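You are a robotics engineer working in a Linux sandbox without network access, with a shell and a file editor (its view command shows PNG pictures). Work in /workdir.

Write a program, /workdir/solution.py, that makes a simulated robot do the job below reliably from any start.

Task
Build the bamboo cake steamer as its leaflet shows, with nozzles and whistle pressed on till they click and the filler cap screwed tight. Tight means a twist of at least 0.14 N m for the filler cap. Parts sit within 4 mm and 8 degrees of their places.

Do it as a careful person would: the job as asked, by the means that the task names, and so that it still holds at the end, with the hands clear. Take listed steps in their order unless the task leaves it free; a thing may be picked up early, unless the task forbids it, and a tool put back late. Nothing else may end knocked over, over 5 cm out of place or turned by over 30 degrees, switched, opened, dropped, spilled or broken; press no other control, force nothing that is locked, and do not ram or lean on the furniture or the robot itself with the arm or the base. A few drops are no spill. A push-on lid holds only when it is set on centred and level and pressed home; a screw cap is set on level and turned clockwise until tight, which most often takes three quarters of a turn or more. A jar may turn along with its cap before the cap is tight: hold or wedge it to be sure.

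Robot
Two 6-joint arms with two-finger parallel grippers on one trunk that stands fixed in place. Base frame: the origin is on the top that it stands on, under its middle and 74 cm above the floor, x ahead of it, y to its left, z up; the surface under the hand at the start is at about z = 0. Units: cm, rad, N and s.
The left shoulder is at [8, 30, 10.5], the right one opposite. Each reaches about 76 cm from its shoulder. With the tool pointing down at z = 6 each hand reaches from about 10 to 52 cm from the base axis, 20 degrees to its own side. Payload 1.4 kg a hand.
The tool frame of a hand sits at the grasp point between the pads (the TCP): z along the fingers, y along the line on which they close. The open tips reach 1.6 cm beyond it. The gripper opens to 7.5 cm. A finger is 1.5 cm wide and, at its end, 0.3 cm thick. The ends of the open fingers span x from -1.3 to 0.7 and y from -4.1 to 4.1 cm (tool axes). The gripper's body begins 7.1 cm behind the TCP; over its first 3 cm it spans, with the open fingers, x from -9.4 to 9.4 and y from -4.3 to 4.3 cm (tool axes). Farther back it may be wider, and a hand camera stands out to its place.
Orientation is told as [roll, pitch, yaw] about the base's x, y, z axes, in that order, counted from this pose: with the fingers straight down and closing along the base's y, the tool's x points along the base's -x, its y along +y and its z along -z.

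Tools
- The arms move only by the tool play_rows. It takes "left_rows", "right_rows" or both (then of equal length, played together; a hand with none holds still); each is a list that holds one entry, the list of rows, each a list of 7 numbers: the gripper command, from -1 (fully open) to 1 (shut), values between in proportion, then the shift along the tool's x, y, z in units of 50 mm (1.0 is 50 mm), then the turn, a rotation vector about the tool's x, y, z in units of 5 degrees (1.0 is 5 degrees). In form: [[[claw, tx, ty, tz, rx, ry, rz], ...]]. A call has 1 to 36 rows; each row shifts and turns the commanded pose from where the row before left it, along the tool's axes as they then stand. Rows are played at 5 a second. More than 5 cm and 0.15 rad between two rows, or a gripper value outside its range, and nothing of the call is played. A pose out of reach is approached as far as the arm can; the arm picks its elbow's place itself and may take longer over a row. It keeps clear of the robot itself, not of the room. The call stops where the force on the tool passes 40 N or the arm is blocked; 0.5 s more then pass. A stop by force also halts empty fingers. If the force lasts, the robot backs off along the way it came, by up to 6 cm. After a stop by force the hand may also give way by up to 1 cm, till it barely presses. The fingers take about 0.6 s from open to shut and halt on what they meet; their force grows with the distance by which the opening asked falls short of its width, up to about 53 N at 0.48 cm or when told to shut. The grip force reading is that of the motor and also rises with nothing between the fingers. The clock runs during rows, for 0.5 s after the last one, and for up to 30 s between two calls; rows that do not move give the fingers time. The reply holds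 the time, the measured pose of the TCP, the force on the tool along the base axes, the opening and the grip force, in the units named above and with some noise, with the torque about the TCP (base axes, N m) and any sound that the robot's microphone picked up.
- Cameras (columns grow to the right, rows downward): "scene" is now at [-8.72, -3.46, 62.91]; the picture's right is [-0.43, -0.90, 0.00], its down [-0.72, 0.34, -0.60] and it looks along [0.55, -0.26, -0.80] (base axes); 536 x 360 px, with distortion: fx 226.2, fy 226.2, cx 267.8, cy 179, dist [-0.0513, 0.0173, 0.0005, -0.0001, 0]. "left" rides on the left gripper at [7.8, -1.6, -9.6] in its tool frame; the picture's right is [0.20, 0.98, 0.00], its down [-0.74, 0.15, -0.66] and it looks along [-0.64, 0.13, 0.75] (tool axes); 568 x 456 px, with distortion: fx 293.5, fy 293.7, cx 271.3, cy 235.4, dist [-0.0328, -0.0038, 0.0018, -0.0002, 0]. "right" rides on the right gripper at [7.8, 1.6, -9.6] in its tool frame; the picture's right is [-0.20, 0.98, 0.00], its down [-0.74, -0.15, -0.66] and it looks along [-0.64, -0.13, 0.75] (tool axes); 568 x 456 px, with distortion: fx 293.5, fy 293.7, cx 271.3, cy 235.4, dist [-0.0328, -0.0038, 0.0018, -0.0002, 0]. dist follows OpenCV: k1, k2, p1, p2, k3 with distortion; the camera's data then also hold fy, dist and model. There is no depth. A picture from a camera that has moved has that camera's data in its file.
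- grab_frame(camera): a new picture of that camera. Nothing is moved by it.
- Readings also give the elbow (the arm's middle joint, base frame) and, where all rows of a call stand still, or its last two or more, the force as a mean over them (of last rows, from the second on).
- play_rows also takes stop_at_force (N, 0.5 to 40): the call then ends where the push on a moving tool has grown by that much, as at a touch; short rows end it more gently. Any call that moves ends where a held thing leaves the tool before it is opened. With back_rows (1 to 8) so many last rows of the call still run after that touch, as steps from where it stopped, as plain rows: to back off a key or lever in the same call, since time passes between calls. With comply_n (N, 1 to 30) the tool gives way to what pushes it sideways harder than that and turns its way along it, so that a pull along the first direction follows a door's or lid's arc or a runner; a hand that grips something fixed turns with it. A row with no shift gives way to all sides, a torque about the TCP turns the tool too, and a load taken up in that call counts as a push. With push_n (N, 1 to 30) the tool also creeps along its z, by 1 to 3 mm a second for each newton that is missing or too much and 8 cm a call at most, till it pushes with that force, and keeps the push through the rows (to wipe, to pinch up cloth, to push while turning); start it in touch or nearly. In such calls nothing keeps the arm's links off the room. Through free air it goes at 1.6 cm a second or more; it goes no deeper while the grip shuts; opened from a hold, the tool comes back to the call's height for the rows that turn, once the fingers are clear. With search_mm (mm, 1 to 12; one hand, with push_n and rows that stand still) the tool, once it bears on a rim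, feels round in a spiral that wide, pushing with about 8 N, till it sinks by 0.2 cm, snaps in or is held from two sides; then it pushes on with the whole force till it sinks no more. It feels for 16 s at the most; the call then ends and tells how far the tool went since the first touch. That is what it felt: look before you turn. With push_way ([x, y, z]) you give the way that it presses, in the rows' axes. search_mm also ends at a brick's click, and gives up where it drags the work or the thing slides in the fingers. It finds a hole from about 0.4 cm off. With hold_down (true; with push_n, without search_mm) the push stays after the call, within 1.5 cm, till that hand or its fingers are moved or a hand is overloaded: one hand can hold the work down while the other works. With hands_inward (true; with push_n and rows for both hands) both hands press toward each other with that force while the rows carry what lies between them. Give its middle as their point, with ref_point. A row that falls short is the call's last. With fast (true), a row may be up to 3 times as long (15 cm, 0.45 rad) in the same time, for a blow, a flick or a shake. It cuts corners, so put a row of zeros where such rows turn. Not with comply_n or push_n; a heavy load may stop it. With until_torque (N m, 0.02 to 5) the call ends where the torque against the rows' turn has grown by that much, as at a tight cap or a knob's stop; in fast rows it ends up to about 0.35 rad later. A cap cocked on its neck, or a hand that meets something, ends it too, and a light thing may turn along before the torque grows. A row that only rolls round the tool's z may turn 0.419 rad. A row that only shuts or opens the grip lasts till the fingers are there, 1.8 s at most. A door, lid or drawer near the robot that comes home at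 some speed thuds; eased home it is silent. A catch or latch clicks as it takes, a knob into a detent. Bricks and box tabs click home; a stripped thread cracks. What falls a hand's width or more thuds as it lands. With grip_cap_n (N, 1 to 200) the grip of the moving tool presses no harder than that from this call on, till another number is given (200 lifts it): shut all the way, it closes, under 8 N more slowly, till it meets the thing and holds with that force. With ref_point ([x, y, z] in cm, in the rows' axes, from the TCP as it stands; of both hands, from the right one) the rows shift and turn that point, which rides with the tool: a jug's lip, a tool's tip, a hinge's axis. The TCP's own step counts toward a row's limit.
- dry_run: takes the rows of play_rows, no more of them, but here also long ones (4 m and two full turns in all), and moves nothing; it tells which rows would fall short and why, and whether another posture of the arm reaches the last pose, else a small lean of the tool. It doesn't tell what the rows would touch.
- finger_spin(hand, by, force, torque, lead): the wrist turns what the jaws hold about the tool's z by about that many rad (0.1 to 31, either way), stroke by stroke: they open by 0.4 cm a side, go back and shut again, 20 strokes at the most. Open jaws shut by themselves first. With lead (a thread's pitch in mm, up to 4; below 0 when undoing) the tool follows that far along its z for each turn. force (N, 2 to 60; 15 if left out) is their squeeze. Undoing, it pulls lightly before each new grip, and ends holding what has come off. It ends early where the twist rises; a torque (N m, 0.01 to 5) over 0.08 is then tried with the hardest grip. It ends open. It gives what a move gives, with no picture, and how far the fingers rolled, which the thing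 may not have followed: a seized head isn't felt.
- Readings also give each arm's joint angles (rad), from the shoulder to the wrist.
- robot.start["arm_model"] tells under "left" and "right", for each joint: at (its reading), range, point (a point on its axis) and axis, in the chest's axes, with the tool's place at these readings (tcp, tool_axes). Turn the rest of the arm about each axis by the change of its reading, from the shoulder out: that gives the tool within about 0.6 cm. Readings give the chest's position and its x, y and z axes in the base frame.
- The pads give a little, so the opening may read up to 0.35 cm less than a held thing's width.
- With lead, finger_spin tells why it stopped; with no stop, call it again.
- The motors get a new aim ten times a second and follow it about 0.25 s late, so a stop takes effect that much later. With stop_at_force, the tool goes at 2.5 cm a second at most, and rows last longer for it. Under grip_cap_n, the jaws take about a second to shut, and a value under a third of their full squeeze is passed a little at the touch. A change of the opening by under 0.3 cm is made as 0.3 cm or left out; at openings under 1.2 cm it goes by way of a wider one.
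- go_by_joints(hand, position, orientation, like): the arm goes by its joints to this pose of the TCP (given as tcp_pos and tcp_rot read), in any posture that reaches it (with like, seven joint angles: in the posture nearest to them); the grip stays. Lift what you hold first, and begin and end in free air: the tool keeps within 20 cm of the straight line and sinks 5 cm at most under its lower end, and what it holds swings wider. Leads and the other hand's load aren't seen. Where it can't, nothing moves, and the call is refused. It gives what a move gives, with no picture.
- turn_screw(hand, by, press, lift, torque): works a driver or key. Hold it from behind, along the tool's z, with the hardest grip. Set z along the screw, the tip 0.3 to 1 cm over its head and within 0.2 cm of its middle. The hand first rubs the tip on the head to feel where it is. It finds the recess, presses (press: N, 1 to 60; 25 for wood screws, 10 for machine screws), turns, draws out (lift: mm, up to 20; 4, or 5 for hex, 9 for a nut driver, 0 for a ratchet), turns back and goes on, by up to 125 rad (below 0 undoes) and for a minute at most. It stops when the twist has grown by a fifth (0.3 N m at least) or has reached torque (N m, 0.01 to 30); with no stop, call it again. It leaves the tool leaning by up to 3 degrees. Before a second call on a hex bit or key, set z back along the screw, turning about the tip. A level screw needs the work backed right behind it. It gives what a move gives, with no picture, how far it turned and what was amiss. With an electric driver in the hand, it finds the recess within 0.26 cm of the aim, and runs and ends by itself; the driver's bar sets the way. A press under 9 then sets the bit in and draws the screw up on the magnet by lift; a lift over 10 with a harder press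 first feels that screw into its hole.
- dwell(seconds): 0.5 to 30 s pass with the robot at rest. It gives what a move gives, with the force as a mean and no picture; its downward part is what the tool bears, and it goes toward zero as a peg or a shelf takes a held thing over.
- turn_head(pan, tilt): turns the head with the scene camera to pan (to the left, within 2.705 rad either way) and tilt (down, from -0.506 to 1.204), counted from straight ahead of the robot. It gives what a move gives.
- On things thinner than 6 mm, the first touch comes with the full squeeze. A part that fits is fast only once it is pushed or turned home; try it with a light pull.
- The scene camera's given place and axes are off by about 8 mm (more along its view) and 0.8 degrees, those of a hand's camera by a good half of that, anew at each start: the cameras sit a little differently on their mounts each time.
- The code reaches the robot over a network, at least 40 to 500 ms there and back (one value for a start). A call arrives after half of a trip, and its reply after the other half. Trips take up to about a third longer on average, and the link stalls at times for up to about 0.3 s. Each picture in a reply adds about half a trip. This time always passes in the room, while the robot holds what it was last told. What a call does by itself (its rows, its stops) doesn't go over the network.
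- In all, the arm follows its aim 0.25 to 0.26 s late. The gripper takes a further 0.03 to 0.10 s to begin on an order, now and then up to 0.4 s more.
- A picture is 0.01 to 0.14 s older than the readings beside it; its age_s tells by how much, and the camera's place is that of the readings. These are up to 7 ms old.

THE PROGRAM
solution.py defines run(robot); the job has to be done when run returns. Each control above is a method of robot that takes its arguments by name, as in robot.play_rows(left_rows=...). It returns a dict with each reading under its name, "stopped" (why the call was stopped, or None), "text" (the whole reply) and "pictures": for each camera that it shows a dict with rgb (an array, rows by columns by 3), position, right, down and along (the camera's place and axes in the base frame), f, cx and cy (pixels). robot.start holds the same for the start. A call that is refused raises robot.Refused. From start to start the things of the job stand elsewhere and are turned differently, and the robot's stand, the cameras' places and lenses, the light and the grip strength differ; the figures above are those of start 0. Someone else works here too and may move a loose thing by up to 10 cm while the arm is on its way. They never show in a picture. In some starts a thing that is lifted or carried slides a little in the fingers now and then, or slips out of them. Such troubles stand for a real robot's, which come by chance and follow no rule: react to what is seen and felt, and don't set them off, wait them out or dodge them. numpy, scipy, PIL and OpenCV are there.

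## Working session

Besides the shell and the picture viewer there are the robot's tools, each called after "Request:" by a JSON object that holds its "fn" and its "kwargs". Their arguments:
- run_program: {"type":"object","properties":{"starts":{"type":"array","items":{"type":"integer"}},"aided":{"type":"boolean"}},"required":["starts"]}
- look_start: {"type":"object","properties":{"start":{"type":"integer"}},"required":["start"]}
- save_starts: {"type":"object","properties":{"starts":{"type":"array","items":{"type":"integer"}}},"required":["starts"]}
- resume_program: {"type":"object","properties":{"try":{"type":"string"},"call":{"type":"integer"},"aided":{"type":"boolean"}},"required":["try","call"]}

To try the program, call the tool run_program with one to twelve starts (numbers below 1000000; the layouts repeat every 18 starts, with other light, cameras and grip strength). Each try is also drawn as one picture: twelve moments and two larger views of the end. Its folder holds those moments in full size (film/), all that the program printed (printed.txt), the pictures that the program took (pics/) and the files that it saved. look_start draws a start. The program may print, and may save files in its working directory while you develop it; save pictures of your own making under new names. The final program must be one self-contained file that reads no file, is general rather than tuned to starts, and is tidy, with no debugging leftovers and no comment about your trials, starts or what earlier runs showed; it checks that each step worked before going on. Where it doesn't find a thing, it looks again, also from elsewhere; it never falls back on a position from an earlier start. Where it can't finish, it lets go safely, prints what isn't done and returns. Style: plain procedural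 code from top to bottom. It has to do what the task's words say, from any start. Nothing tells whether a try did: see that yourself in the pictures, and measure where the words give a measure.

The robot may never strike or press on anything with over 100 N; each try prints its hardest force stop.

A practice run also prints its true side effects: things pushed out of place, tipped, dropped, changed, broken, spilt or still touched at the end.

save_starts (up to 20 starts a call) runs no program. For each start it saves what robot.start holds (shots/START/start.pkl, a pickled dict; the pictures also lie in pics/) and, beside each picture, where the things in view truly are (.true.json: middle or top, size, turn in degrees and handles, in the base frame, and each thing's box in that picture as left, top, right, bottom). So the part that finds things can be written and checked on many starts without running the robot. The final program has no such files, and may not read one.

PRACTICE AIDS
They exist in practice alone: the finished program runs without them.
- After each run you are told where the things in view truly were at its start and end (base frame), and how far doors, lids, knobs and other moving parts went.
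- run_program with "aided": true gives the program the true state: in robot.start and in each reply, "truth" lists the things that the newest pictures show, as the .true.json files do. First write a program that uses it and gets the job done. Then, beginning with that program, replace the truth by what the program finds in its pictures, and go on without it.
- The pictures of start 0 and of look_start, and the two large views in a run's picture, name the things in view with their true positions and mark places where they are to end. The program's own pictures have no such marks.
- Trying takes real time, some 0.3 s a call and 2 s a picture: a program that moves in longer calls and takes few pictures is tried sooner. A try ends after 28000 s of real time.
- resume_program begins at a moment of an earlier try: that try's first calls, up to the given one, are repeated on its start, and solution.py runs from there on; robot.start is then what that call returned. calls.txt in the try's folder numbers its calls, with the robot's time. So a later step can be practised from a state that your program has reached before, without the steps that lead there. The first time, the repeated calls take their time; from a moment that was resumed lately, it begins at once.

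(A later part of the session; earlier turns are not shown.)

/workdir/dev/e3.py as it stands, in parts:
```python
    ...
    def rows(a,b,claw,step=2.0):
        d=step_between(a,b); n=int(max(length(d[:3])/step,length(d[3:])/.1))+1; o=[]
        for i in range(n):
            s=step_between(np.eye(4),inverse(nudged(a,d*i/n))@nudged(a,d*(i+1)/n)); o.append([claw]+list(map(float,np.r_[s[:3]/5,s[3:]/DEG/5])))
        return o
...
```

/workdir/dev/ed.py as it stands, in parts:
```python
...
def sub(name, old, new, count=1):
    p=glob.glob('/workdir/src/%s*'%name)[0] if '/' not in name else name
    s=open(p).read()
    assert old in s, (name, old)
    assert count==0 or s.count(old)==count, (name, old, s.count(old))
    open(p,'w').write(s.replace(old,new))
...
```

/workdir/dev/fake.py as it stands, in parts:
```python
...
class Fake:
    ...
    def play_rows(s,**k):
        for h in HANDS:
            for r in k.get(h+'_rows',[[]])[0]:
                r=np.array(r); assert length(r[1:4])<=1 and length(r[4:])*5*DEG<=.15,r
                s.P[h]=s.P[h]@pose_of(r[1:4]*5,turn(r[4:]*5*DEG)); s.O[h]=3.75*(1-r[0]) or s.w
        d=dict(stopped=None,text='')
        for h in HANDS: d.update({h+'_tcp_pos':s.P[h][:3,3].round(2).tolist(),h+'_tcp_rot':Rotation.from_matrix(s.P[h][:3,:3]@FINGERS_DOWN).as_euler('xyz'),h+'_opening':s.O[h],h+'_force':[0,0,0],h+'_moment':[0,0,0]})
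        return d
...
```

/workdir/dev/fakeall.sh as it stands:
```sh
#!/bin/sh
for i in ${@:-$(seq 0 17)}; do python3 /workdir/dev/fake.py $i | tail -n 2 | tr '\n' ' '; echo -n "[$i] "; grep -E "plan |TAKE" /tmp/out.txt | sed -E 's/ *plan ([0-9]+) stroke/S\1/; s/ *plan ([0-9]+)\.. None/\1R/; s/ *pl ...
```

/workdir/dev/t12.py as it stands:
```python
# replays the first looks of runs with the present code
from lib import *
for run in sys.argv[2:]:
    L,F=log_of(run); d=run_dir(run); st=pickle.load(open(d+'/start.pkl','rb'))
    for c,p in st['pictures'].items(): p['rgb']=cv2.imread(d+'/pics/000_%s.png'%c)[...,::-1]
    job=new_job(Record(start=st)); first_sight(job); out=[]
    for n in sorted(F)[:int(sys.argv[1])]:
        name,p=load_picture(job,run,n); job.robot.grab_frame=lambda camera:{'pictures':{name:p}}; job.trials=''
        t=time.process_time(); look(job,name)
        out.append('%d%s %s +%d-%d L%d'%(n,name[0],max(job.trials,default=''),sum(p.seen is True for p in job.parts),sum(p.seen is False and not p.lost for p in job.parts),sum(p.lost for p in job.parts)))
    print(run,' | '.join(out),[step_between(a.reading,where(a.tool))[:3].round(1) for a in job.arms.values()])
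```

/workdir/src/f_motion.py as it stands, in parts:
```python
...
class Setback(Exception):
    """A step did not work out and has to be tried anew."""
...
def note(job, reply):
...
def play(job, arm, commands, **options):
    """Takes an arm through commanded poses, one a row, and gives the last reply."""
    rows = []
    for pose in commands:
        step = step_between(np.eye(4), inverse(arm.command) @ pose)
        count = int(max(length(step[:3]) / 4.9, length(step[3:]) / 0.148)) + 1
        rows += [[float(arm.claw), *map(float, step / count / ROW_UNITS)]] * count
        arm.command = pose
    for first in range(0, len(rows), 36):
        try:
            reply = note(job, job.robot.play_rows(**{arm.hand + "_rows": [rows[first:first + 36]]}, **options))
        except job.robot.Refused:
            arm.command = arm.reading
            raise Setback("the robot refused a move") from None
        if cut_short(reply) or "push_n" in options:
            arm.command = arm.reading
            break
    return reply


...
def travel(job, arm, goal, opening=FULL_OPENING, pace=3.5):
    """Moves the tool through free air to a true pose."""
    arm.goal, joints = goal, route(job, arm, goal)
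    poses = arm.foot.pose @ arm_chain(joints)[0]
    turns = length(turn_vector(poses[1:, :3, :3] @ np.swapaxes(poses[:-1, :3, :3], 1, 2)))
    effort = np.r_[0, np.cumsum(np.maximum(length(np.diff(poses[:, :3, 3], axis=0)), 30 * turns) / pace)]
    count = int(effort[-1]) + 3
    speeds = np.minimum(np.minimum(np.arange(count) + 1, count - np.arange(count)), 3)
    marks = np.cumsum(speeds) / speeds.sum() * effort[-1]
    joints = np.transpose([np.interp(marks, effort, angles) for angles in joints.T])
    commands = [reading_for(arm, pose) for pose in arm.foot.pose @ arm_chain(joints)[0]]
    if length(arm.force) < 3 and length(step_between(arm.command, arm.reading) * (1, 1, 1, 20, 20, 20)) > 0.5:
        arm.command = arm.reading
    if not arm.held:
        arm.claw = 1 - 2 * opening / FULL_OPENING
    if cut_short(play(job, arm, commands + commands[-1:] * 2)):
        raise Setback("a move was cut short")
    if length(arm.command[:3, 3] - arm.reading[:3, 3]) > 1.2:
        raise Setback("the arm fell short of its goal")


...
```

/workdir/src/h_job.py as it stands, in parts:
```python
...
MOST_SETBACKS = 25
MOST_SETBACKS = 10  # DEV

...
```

```bash
cd /workdir && cat src/h_*.py; cat dev/trace.py; cat build.sh dev/pre.sh
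```

```text
# ---------------------------------------------------------------- the job

HANDOVER = 8
MOST_SETBACKS = 25
MOST_SETBACKS = 5  # DEV

# How far from an arm's foot each kind of part is set on the deck with ease.
EASY_REACH = {"whistle": 48, "cap": 43, "nozzle": 48, "rod": 44, "cup": 48, "tube": 46, "stopper": 42}
STEAMER_ROOM = Record(pieces=[], blocks=[box((-12.7, 12.7), (-7.7, 7.7), (0, 8.3)), box((-12, 12), (-6, 6), (0, 16.5))])


def parts_of(job, kind):
    return [part for part in job.parts if part.kind == kind]


def survey(job):
    """Looks at the bench from above, with the arms out of the way."""
    for arm in sorted(job.arms.values(), key=lambda arm: arm is not job.busy):
        park(job, arm)
    return look(job, "scene")


def first_sight(job):
    """Learns the cameras' mounts and colour casts, and the lie of the bench, from the pictures at the start."""
    start = job.robot.start["pictures"]
    pads = np.array(list(itertools.product((-2, -1, 0), (-3.9, 3.9), (-4, -3, -2, -1))), float)
    for hand, arm in job.arms.items():
        view = make_view(job, hand, start[hand])
        measure_fingers(job, view)
        learn_cast(job, view, apply(where(arm.tool), pads), "finger")
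    learn_cast(job, make_view(job, "scene", start["scene"]), FLOOR_CELLS[12:40:2, 65:135:2].reshape(-1, 3), "bench")
    job.overviews.append(make_view(job, "scene", start["scene"]))
    map_floor(job)


def sees(job, arm, kind, aside):
    """Has a hand look at the parts of a kind, or at their tray. True if it makes out one of them."""
    places = [where(part)[:3, 3] for part in parts_of(job, kind) if not part.lost]
    if not places and kind in job.floor.tray_of:
        places = FLOOR_CELLS[job.floor.tray_of[kind]]
    if len(places) == 0 or not look_at(job, [arm], np.mean(places, 0) + UP * SHAPES[kind].height, aside):
        return False
    return any(part.seen for part in parts_of(job, kind))


def get_bearings(job):
    """Finds the parts from above, then has each hand look at them from several sides to learn its arm's errors."""
    for arm in job.arms.values():
        park(job, arm, arm.joints[0] if arm.hand == "left" else min(arm.joints[0], 0))
    park(job, job.arms["left"])
    for swing in (0.0, 55 * DEG):
        if any(part.lost for part in job.parts):
            park(job, job.arms["right"], swing)
            look(job, "scene")
    for hand, subjects in (("left", ("deck", "boiler")), ("right", ("stopper", "boiler"))):
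        arm = job.arms[hand]
        for kind, aside in zip(np.repeat(subjects, 2), (0.0, 0.6, 0.6, -0.6)):
            if not sees(job, arm, kind, aside):
                survey(job)
                sees(job, arm, kind, aside / 2)
        set_opening(job, arm, 2.5)
        measure_fingers(job, look(job, hand))
    map_floor(job)
    job.oriented = True


def hunt(job, part):
    """Looks for a lost part from above, then with the hands: first near where it was and where the head cannot see."""
    part.hunted = True
    spots = FLOOR_CELLS[::3, ::3][job.floor.bench[::3, ::3]]
    spots = spots[(spots[:, 0] < job.floor.back + 3) & (room_at(job, spots, [part]) > 1.5)] + 2 * UP
    apart = length(spots[:, None] - spots)
    odds = np.where(unhidden(job, survey(job), spots), 1.0, 6.0)
    odds *= np.exp(-(length(spots - where(job.boiler)[:3, 3]) / 35) ** 2)
    if part.pose[:3, 3].any():
        odds *= 1 + 30 * np.exp(-(length((spots - where(part)[:3, 3])[:, :2]) / 11) ** 2)
    for _ in range(16):
        if not part.lost:
            return
        best = np.argmax(odds * (np.exp(-(apart / 7) ** 2) @ odds))
        view = look_at(job, job.arms.values(), spots[best], job.chance.uniform(-0.8, 0.8))
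        odds[apart[best] < 5] *= 0.3
        if view:
            odds[unhidden(job, view, spots) & (length(spots - where(view.camera)[:3, 3]) < 35)] *= 0.2


def reach_cost(job, pose):
    """How hard the arms would find it to build on a deck at this pose, handing parts over where they must."""
    total = 0
    for kind, easy in EASY_REACH.items():
        places = {"whistle": [WHISTLE_AT], "cap": [NECK_AT], "rod": [HOLDER_AT]}.get(kind, STUBS_AT)
        for part, place in zip(parts_of(job, kind), apply(pose, places)):
            spans = np.array([length((place - foot)[:2]) for foot in ARM_FOOT.values()])
            fetch = np.array([length(where(part)[:3, 3] - foot) * (not part.lost) for foot in ARM_FOOT.values()])
            total += np.min(np.clip((fetch - 50) / 4, 0, 2) + ((spans - np.clip(spans, 22, easy)) / 4) ** 2)
    return total


def free_seats(job, kind):
    step = STEPS[kind]
    taken = [part.seat for part in parts_of(job, kind) if part.seat]
    return [Record(base=base, pose=pose, cost=reach_cost(job, where(base) @ pose) if kind == "deck" else 0)
            for base in parts_of(job, step.base) for pose in step.poses
            if not any(seat.base is base and seat.pose is pose for seat in taken)]


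def spare_place(job, part, arms):
    """A free, level place within the reach of these arms."""
    radius = SHAPES[part.kind].radius
    level = [cv2.distanceTransform(cells.astype(np.uint8), cv2.DIST_L2, 5) for cells in (job.floor.bare, job.floor.trays)]
    spots = FLOOR_CELLS[np.maximum(*level) > min(radius + 2.5, np.max(level) - 1)]
    spots[:, 2] = TRAY_FLOOR * on_map(job.floor.trays, spots)
    spans = np.array([length(spots - arm.foot.pose[:3, 3]) for arm in arms])
    costs = np.sum((spans - np.clip(spans, 24, 38)) ** 2, 0) / 30 + 9 * (spots[:, 0] < 9)
    costs += np.clip(radius + 6 - room_at(job, spots, [part]), 0, None) ** 2 + length(spots - where(part)[:3, 3]) / 30
    return Record(base=None, pose=upright(spots[costs.argmin()], yaw_of(where(part))))


def plan(job, parts, seats):
    """Chooses the next part, its seat, the arm and the grip. No seat: the other arm has to take the part over."""
    kind, arms = parts[0].kind, list(job.arms.values())
    taking = np.array([[taking_costs(job, arm, part, holds(kind)) for part in parts] for arm in arms])
    setting = np.array([[setting_costs(job, arm, kind, place_of(seat) @ holds(kind)) + seat.cost
                         for seat in seats] for arm in arms])
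    if kind != "deck":
        setting = setting.min(-1, keepdims=True)
    direct = taking[:, :, None] + setting[:, None]
    relayed = taking[:, :, None] + setting[::-1].min((-1, -2), keepdims=True)[:, None] + HANDOVER
    costs = np.minimum(direct, relayed) + np.reshape([arm is not job.busy for arm in arms], (2, 1, 1, 1, 1))
    table = costs.min((0, 3, 4))
    part, seat = min(zip(*linear_sum_assignment(np.minimum(table, 3 * TOO_HARD))), key=lambda pair: table[pair])
    if table[part, seat] - seats[seat].cost > 2 * TOO_HARD:
        if parts[part].parent is None:
            lose(job, parts[part])
        raise Setback(f"no arm gets the {kind} to its place")
    arm, tilt, yaw = np.unravel_index(costs[:, part, seat].argmin(), costs[:, part, seat].shape)
    choice = arm, part, seat, tilt, yaw
    job.cost = table[part, seat]  # DEV
    return arms[arm], parts[part], holds(kind)[tilt, yaw], seats[seat] if direct[choice] < relayed[choice] else None


def fit(job, kind):
    """Brings one more part of this kind to its seat, or nearer to it."""
    loose = [part for part in parts_of(job, kind) if part.seat is None and known(part)]
    if not loose:
        raise Setback(f"a {kind} is nowhere to be seen")
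    arm, part, hold, seat = plan(job, [part for part in loose if part.parent] or loose, free_seats(job, kind))
    if part is job.deck:
        planned = where(job.boiler)
        look_at(job, [arm], planned[:3, 3] + UP * BOILER_SIZE[2], wanted=job.boiler)
        if job.boiler.lost or length(step_between(planned, where(job.boiler))) > 1.5:
            raise Setback("the boiler is not where it was")
    take(job, arm, part, hold)
    if part is job.deck:
        look(job, "scene")
    set_down(job, arm, seat or spare_place(job, part, job.arms.values()))


def hemmed_in(job, part):
    """Whether a part stands so near the boiler that the steamer, once it has grown, would bar every grip on it."""
    if part.parent or part.lost or part.kind in LARGE or gap_to(STEAMER_ROOM, where(job.boiler), part.pose[:3, 3]) > 10:
        return False
    for arm in job.arms.values():
        hold, balls = holds(part.kind), hand_balls(arm, open_for(part.kind))
        gaps = gap_to(STEAMER_ROOM, where(job.boiler), apply(part.pose @ hold, balls[:, :3])) - balls[:, 3]
        if np.any((gaps.min(-1) > 0.5) & (taking_costs(job, arm, part, hold) < 25)):
            return False
    return True


def move_aside(job, part):
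    part.cleared = True
    arms = list(job.arms.values())
    costs = np.array([taking_costs(job, arm, part, holds(part.kind)) for arm in arms])
    arm, tilt, yaw = np.unravel_index(costs.argmin(), costs.shape)
    if costs.min() < TOO_HARD:
        take(job, arms[arm], part, holds(part.kind)[tilt, yaw])
        set_down(job, arms[arm], spare_place(job, part, arms))


def free_hands(job):
    """Puts back what a hand still holds after a setback."""
    for arm in job.arms.values():
        if arm.held and grips(arm, arm.held):
            set_down(job, arm, arm.held.origin or spare_place(job, arm.held, [arm]))
        elif arm.held:
            lose(job, arm.held)
            arm.held.pose[2, 3] = 0
            arm.held = None
            set_opening(job, arm, arm.opening + 1)
            shift(job, arm, raised(where(arm.tool), 3))


def still_to_do(job):
    """What the leaflet still asks for, in its order."""
    tasks = []
    for kind in STEPS:
        tasks += [kind for part in parts_of(job, kind) if part.seat is None]
        tasks += ["tightening"] * (kind == "cap" and not job.tight)
    return tasks


def next_step(job):
    task = still_to_do(job)[0]
    free_hands(job)
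    if not job.oriented:
        get_bearings(job)
    for part in job.parts:
        if part.lost and (not part.hunted or part.kind in (task, *LARGE)):
            hunt(job, part)
    if not known(job.boiler):
        raise Setback("the boiler is nowhere to be seen")
    for part in job.parts:
        if not part.cleared and part.kind not in (task, "whistle") and hemmed_in(job, part):
            move_aside(job, part)
    if task == "tightening":
        tighten(job)
    else:
        fit(job, task)


def stand_back(job):
    free_hands(job)
    survey(job)


def works(action, job):
    try:
        action(job)
    except Setback as setback:
        print("Setback:", setback)
        if job.busy:
            job.busy.setbacks.append(job.busy.goal)
        return False
    return True


def build(job):
    setbacks = 0
    while still_to_do(job) and setbacks < MOST_SETBACKS:
        if not works(next_step, job):
            setbacks += 1
            works(stand_back, job)
    for _ in range(3):
        if works(stand_back, job):
            break


def run(robot):
    job = new_job(robot)
    first_sight(job)
    build(job)
    tasks = still_to_do(job)
    print("Not done: " + ", ".join(tasks) if tasks else "The steamer is built.")


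# ================= DEV TRACE (not part of the final program)
import pickle as _pk, time as _tm, traceback as _tb, copy as _cp
np.set_printoptions(precision=2, suppress=True, linewidth=250)
cv2.setNumThreads(1)
_S = Record(n=0, out=None, job=None, truth=None, log=[], depth=0, fits=[], clock=0)
_KIND = {'steamer boiler':'boiler','steam deck':'deck','sieve cup':'cup','bamboo tube':'tube','tube stopper':'stopper','push rod':'rod','steam nozzle':'nozzle','filler cap':'cap','steam whistle':'whistle'}
def say(*a): print(' '*_S.depth + ' '.join(map(str, a)), file=_S.out, flush=True)
def _p(T): return '(%.2f %.2f %.2f y%.0f l%.1f)' % (*T[:3,3], yaw_of(T)/DEG, min(lean_of(T), np.pi-lean_of(T))/DEG if 0 else lean_of(T)/DEG)
class _Robot:
    def __init__(s, r): s._r = r; s.start = r.start; s.Refused = r.Refused
    def __getattr__(s, name):
        def call(**k):
            _S.n += 1
            try: r = getattr(s._r, name)(**k)
            except Exception as e:
                say('#%d %s REFUSED %s' % (_S.n, name, e)); _S.log.append((name, k, str(e))); raise
            _S.truth = r.get('truth', _S.truth); _S.clock = r.get('clock', _S.clock)
            q = dict(r); q['pictures'] = {c: {a: b for a, b in p.items() if a != 'rgb'} for c, p in (r.get('pictures') or {}).items()}
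            _S.log.append((name, k, q))
            if name != 'grab_frame':
                h = k.get('hand') or ('left' if 'left_rows' in k else 'right'); rows = k.get(h+'_rows', [[]])[0]
                extra = {a: b for a, b in r.items() if a not in _S.keys and 'mean force' not in a and 'allow' not in a and a != 'truth' and not a.startswith('stopped')}
                say('#%d t%.0f %s %s n%d %s' % (_S.n, _S.clock, name[:4], h[0], len(rows), {a: b for a, b in k.items() if 'rows' not in a and a != 'push_way'} or ''), r.get(h+'_tcp_pos'),
                    'F', r.get(h+'_force'), 'M', r.get(h+'_moment'), 'o', r.get(h+'_opening'), 'g', r.get(h+'_grip_force'), (r['stopped'] or '').replace('the force on the tool changed by as much as was asked', 'TOUCH').split('; the commanded')[0], extra or '')
            return r
        return call
def _wrap(name, pre=None, post=None):
    if name not in globals(): return
    f = globals()[name]
    def g(*a, **k):
        if pre: pre(*a, **k)
        _S.depth += bool(pre)
        try: r = f(*a, **k)
        except Setback as e:
            if not hasattr(e, 'told'): e.told = 1; say('SETBACK', e)
            raise
        finally: _S.depth -= bool(pre)
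        if post: post(r, *a, **k)
        return r
    globals()[name] = g
def _ck(job):
    r, job.robot = job.robot, None; o, job.overviews = job.overviews, []
    _pk.dump(job, open('ck_%d.pkl' % _S.n, 'wb')); job.robot = r; job.overviews = o
def _id(job, part): return part.kind[:3] + str([p is part for p in job.parts].index(True))
def _looked(view, job, name, *a, **k):
    say('#%d LOOK %s' % (_S.n, name), ' '.join(_S.fits), 'lost:', [_id(job, p) for p in job.parts if p.lost]); _S.fits = []
    pts = [project(view, apply(where(p), facing_edges(view, SHAPES[p.kind], where(p))[:, :3])).astype(np.float16) for p in job.parts if not p.lost and (name == 'scene' or length(where(p)[:3,3]-where(view.camera)[:3,3]) < 40)]
    _pk.dump(pts, open('ov_%03d.pkl' % _S.n, 'wb'))
    if _S.truth:
        out = []
        for t in _S.truth if isinstance(_S.truth, list) else _S.truth['things']:
            k = _KIND.get(t['name']); c = [p for p in job.parts if p.kind == k and not p.lost]
            if not c: continue
            mid = lambda p: apply(where(p), UP*SHAPES[k].height/2)[0]
            p = min(c, key=lambda p: length(mid(p)-t['centre']))
            if p.parent is not None or k == 'boiler': out.append('%s d%s z%s T%s' % (_id(job, p), mid(p)-t['centre'], t['foot_top_z'], t['tilt']))
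        say('   truth', '; '.join(out))
def _played(r, job, arm, *a, **k):
    d = step_between(arm.command, arm.reading)
    say('     trail', d[:3], d[3:]/DEG, 'tool', _p(where(arm.tool)), 'held ' + _p(where(arm.held)) if arm.held else '')
_wrap('new_job', post=lambda r, *a: setattr(_S, 'job', r))
_wrap('measure', post=lambda m, job, view, part, allowed=None, **k: m and allowed is None and (job.oriented or view.name == 'scene') and _S.fits.append('%s:%d/%d' % (_id(job, part), 100*m.score, m.surprise)))
_wrap('search', post=lambda r, job, view, part, *a: _S.fits.append('%s%s:%d' % ('+' if r else '?', _id(job, part), 100*getattr(part, 'score', 0)) + (_p(where(part)) if r else '')))
_wrap('look', post=_looked)
_wrap('play', post=_played)
_wrap('fit', pre=lambda job, kind, *a: (say('==== FIT', kind, 'call', _S.n, 'cpu %.0f' % _tm.process_time()), _ck(job)))
_wrap('tighten', pre=lambda job: (say('==== TIGHTEN call', _S.n), _ck(job)), post=lambda r, job: say('rel', _p(job.cap.pose)))
_wrap('take', pre=lambda job, arm, part, hold, *a: say('TAKE', arm.hand, _id(job, part), _p(where(part)), 'grip', _p(where(part) @ hold)))
_wrap('plan', post=lambda r, job, *a: say('plan %.1f' % job.cost, r[3] and _p(where(r[3].base) @ r[3].pose)))
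_wrap('hunt', pre=lambda job, part: say('HUNT', _id(job, part)))
_wrap('plan_carry', post=lambda r, job, part, place, *a: say('plan', _id(job, part), '%.1f' % r[0], r[1].hand, _p(place)))
_wrap('line_up', pre=lambda *a: say('LINE UP'), post=lambda r, *a: say('place', _p(r)))
_wrap('lower', pre=lambda *a: say('LOWER'), post=lambda r, job, arm, place, *a: (setattr(_S, 'place', place), say('lowered %.2f' % (where(arm.held)-place)[2,3], (where(arm.held)-place)[:2,3])))
_wrap('press', pre=lambda *a, **k: say('PRESS'), post=lambda r, job, arm, f, **k: say('pressed', f, k or '', '%.2f' % (where(arm.held)-_S.place)[2,3], (where(arm.held)-_S.place)[:2,3], 'click' * job.clicked))
_wrap('let_go', pre=lambda job, arm, *a: (setattr(_S, 'last', arm.held), say('LET GO')), post=lambda r, *a: say('rel', _p(_S.last.pose)))
_run = run
def run(robot):
    _S.out = open('out.txt', 'w'); _S.keys = set(robot.start) | {'stopped', 'text', 'pictures'}
    t = _tm.time()
    try:
        if RESUME:
            job = _S.job = _pk.load(open(RESUME, 'rb')); job.robot = _Robot(robot); _S.n = int(RESUME.split('_')[-1][:-4]); resumed(job)
        else: _run(_Robot(robot))
    except Exception:
        say(_tb.format_exc()); print('CRASH', _tb.format_exc()[-90:])
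    _pk.dump(_S.log, open('log.pkl', 'wb')); _ck(_S.job)
    st = dict(robot.start); st['pictures'] = {c: {a: b for a, b in p.items() if a != 'rgb'} for c, p in (st.get('pictures') or {}).items()}; _pk.dump(st, open('start.pkl', 'wb'))
    say('END calls %d clock %.0f real %.0f cpu %.0f' % (_S.n, _S.clock, _tm.time()-t, _tm.process_time()))
RESUME = None
_wrap('recognise', post=lambda r, job, *a: _S.fits.append('rec%s' % job.trials))
_wrap('works', post=lambda r, action, job: r or say('FAILED', action.__name__))
_wrap('move_aside', pre=lambda job, part: say('==== ASIDE', _id(job, part)))
_wrap('sees', post=lambda r, job, arm, kind, *a: r or say('HUNT: unseen', arm.hand, kind))
_wrap('next_step'); _wrap('stand_back')
#!/bin/sh
# ./build.sh -> final ; ./build.sh dev [extra.py] -> with trace
cd /workdir
if [ "$1" = dev ]; then cat src/*.py dev/trace.py $2 > solution.py; else cat src/*.py | grep -v '# DEV' > solution.py; fi
python3 -m py_compile solution.py && rm -rf __pycache__
#!/bin/sh
# preflight of the built solution.py
cd /workdir/dev && BUILT=1 python3 t12.py 8 014_start24 2>&1 | tail -n 4 | cut -c1-250; grep -q "DEV TRACE" ../solution.py && ./fakeall.sh ${1:-2} 2>&1 | tail -n 4 | cut -c1-200
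```

```bash
cd /workdir/dev && cat ed.py && cat > /tmp/e.py <<'EOF'
exec(open('ed.py').read())
sub('h_', 'MOST_SETBACKS = 5  # DEV', 'MOST_SETBACKS = 10  # DEV')
sub('f_', '''    for first in range(0, len(rows), 36):
        reply = note(job, job.robot.play_rows(**{arm.hand + "_rows": [rows[first:first + 36]]}, **options))
''', '''    for first in range(0, len(rows), 36):
        try:
            reply = note(job, job.robot.play_rows(**{arm.hand + "_rows": [rows[first:first + 36]]}, **options))
        except job.robot.Refused:
            arm.command = arm.reading
            raise Setback("the robot refused a move") from None
''')
sub('f_', 'raise Setback("the arm was stopped on its way")', 'raise Setback("a move was cut short")')
EOF
python3 /tmp/e.py && cd .. && ./build.sh dev && dev/pre.sh; cat dev/s.sh; grep -c "TAKE.*rod" runs/023*/out.txt
```

```text
import glob
def sub(name, old, new, count=1):
    p=glob.glob('/workdir/src/%s*'%name)[0] if '/' not in name else name
    s=open(p).read()
    assert old in s, (name, old)
    assert count==0 or s.count(old)==count, (name, old, s.count(old))
    open(p,'w').write(s.replace(old,new))
def redef(name, func, new):
    import re
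    p=glob.glob('/workdir/src/%s*'%name)[0]; s=open(p).read()
    a=s.index('def %s('%func); m=re.search(r'\n\n\n|\Z',s[a:]); b=a+m.start()
    open(p,'w').write(s[:a]+new.strip('\n')+s[b:] if new.strip() else s[:a]+s[b+3:])
014_start24 4s  +21-0 L0 | 6l 3.0 +3-0 L0 | 8l 4.0 +4-0 L0 | 10l 0.9 +3-0 L0 | 12l 2.0 +3-0 L0 | 14l 2.0 +3-0 L0 | 17r 0 +0-0 L0 | 19r 0 +0-0 L0 [array([-1. ,  0.3, -0.8]), array([0., 0., 0.])]
The steamer is built. [2] 7:lde 1:rwh 9:lca S244:lno 4:lno 5:rno 4:rno 1:rro 0:rcu 0:rcu 1:lcu 0:lcu 0:ltu 0:ltu 0:ltu 1:ltu 0:lst 1:rst 2:rst 3:lst 
#!/bin/sh
# summary of a run's log
for r in "$@"; do for f in /workdir/runs/$r/out.txt; do echo "######## $f"
grep -E "====|plan |TAKE|lowered|pressed|rel \(|SETBACK|HUNT|END|Error|heard|REFUSED" $f | grep -v "'heard': 'snap'" | sed -E 's/ +/ /g; s/ cpu [0-9]+//; s/plan ([0-9.]+) .*/p\1/; s/TAKE (.)[a-z]+ ([a-z0-9]+) \(([-0-9]+)\.[0-9]+ ([-0-9]+)\..*l([0-9]+)\.[0-9]\)/\1 \2 (\3,\4) t\5/; s/.*(#[0-9]+) .*heard.: /\1 HEARD/' | paste -sd'|' | sed 's/|==== /\n/g; s/FIT //g'; done; done
runs/023_start2004/out.txt:1
runs/023_start36/out.txt:1
runs/023_start51/out.txt:1
runs/023_start57/out.txt:1
runs/023_start58/out.txt:1
runs/023_start59/out.txt:2
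runs/023_start60/out.txt:1
runs/023_start61/out.txt:1
runs/023_start62/out.txt:1
runs/023_start63/out.txt:1
runs/023_start64/out.txt:2
runs/023_start68/out.txt:2
```

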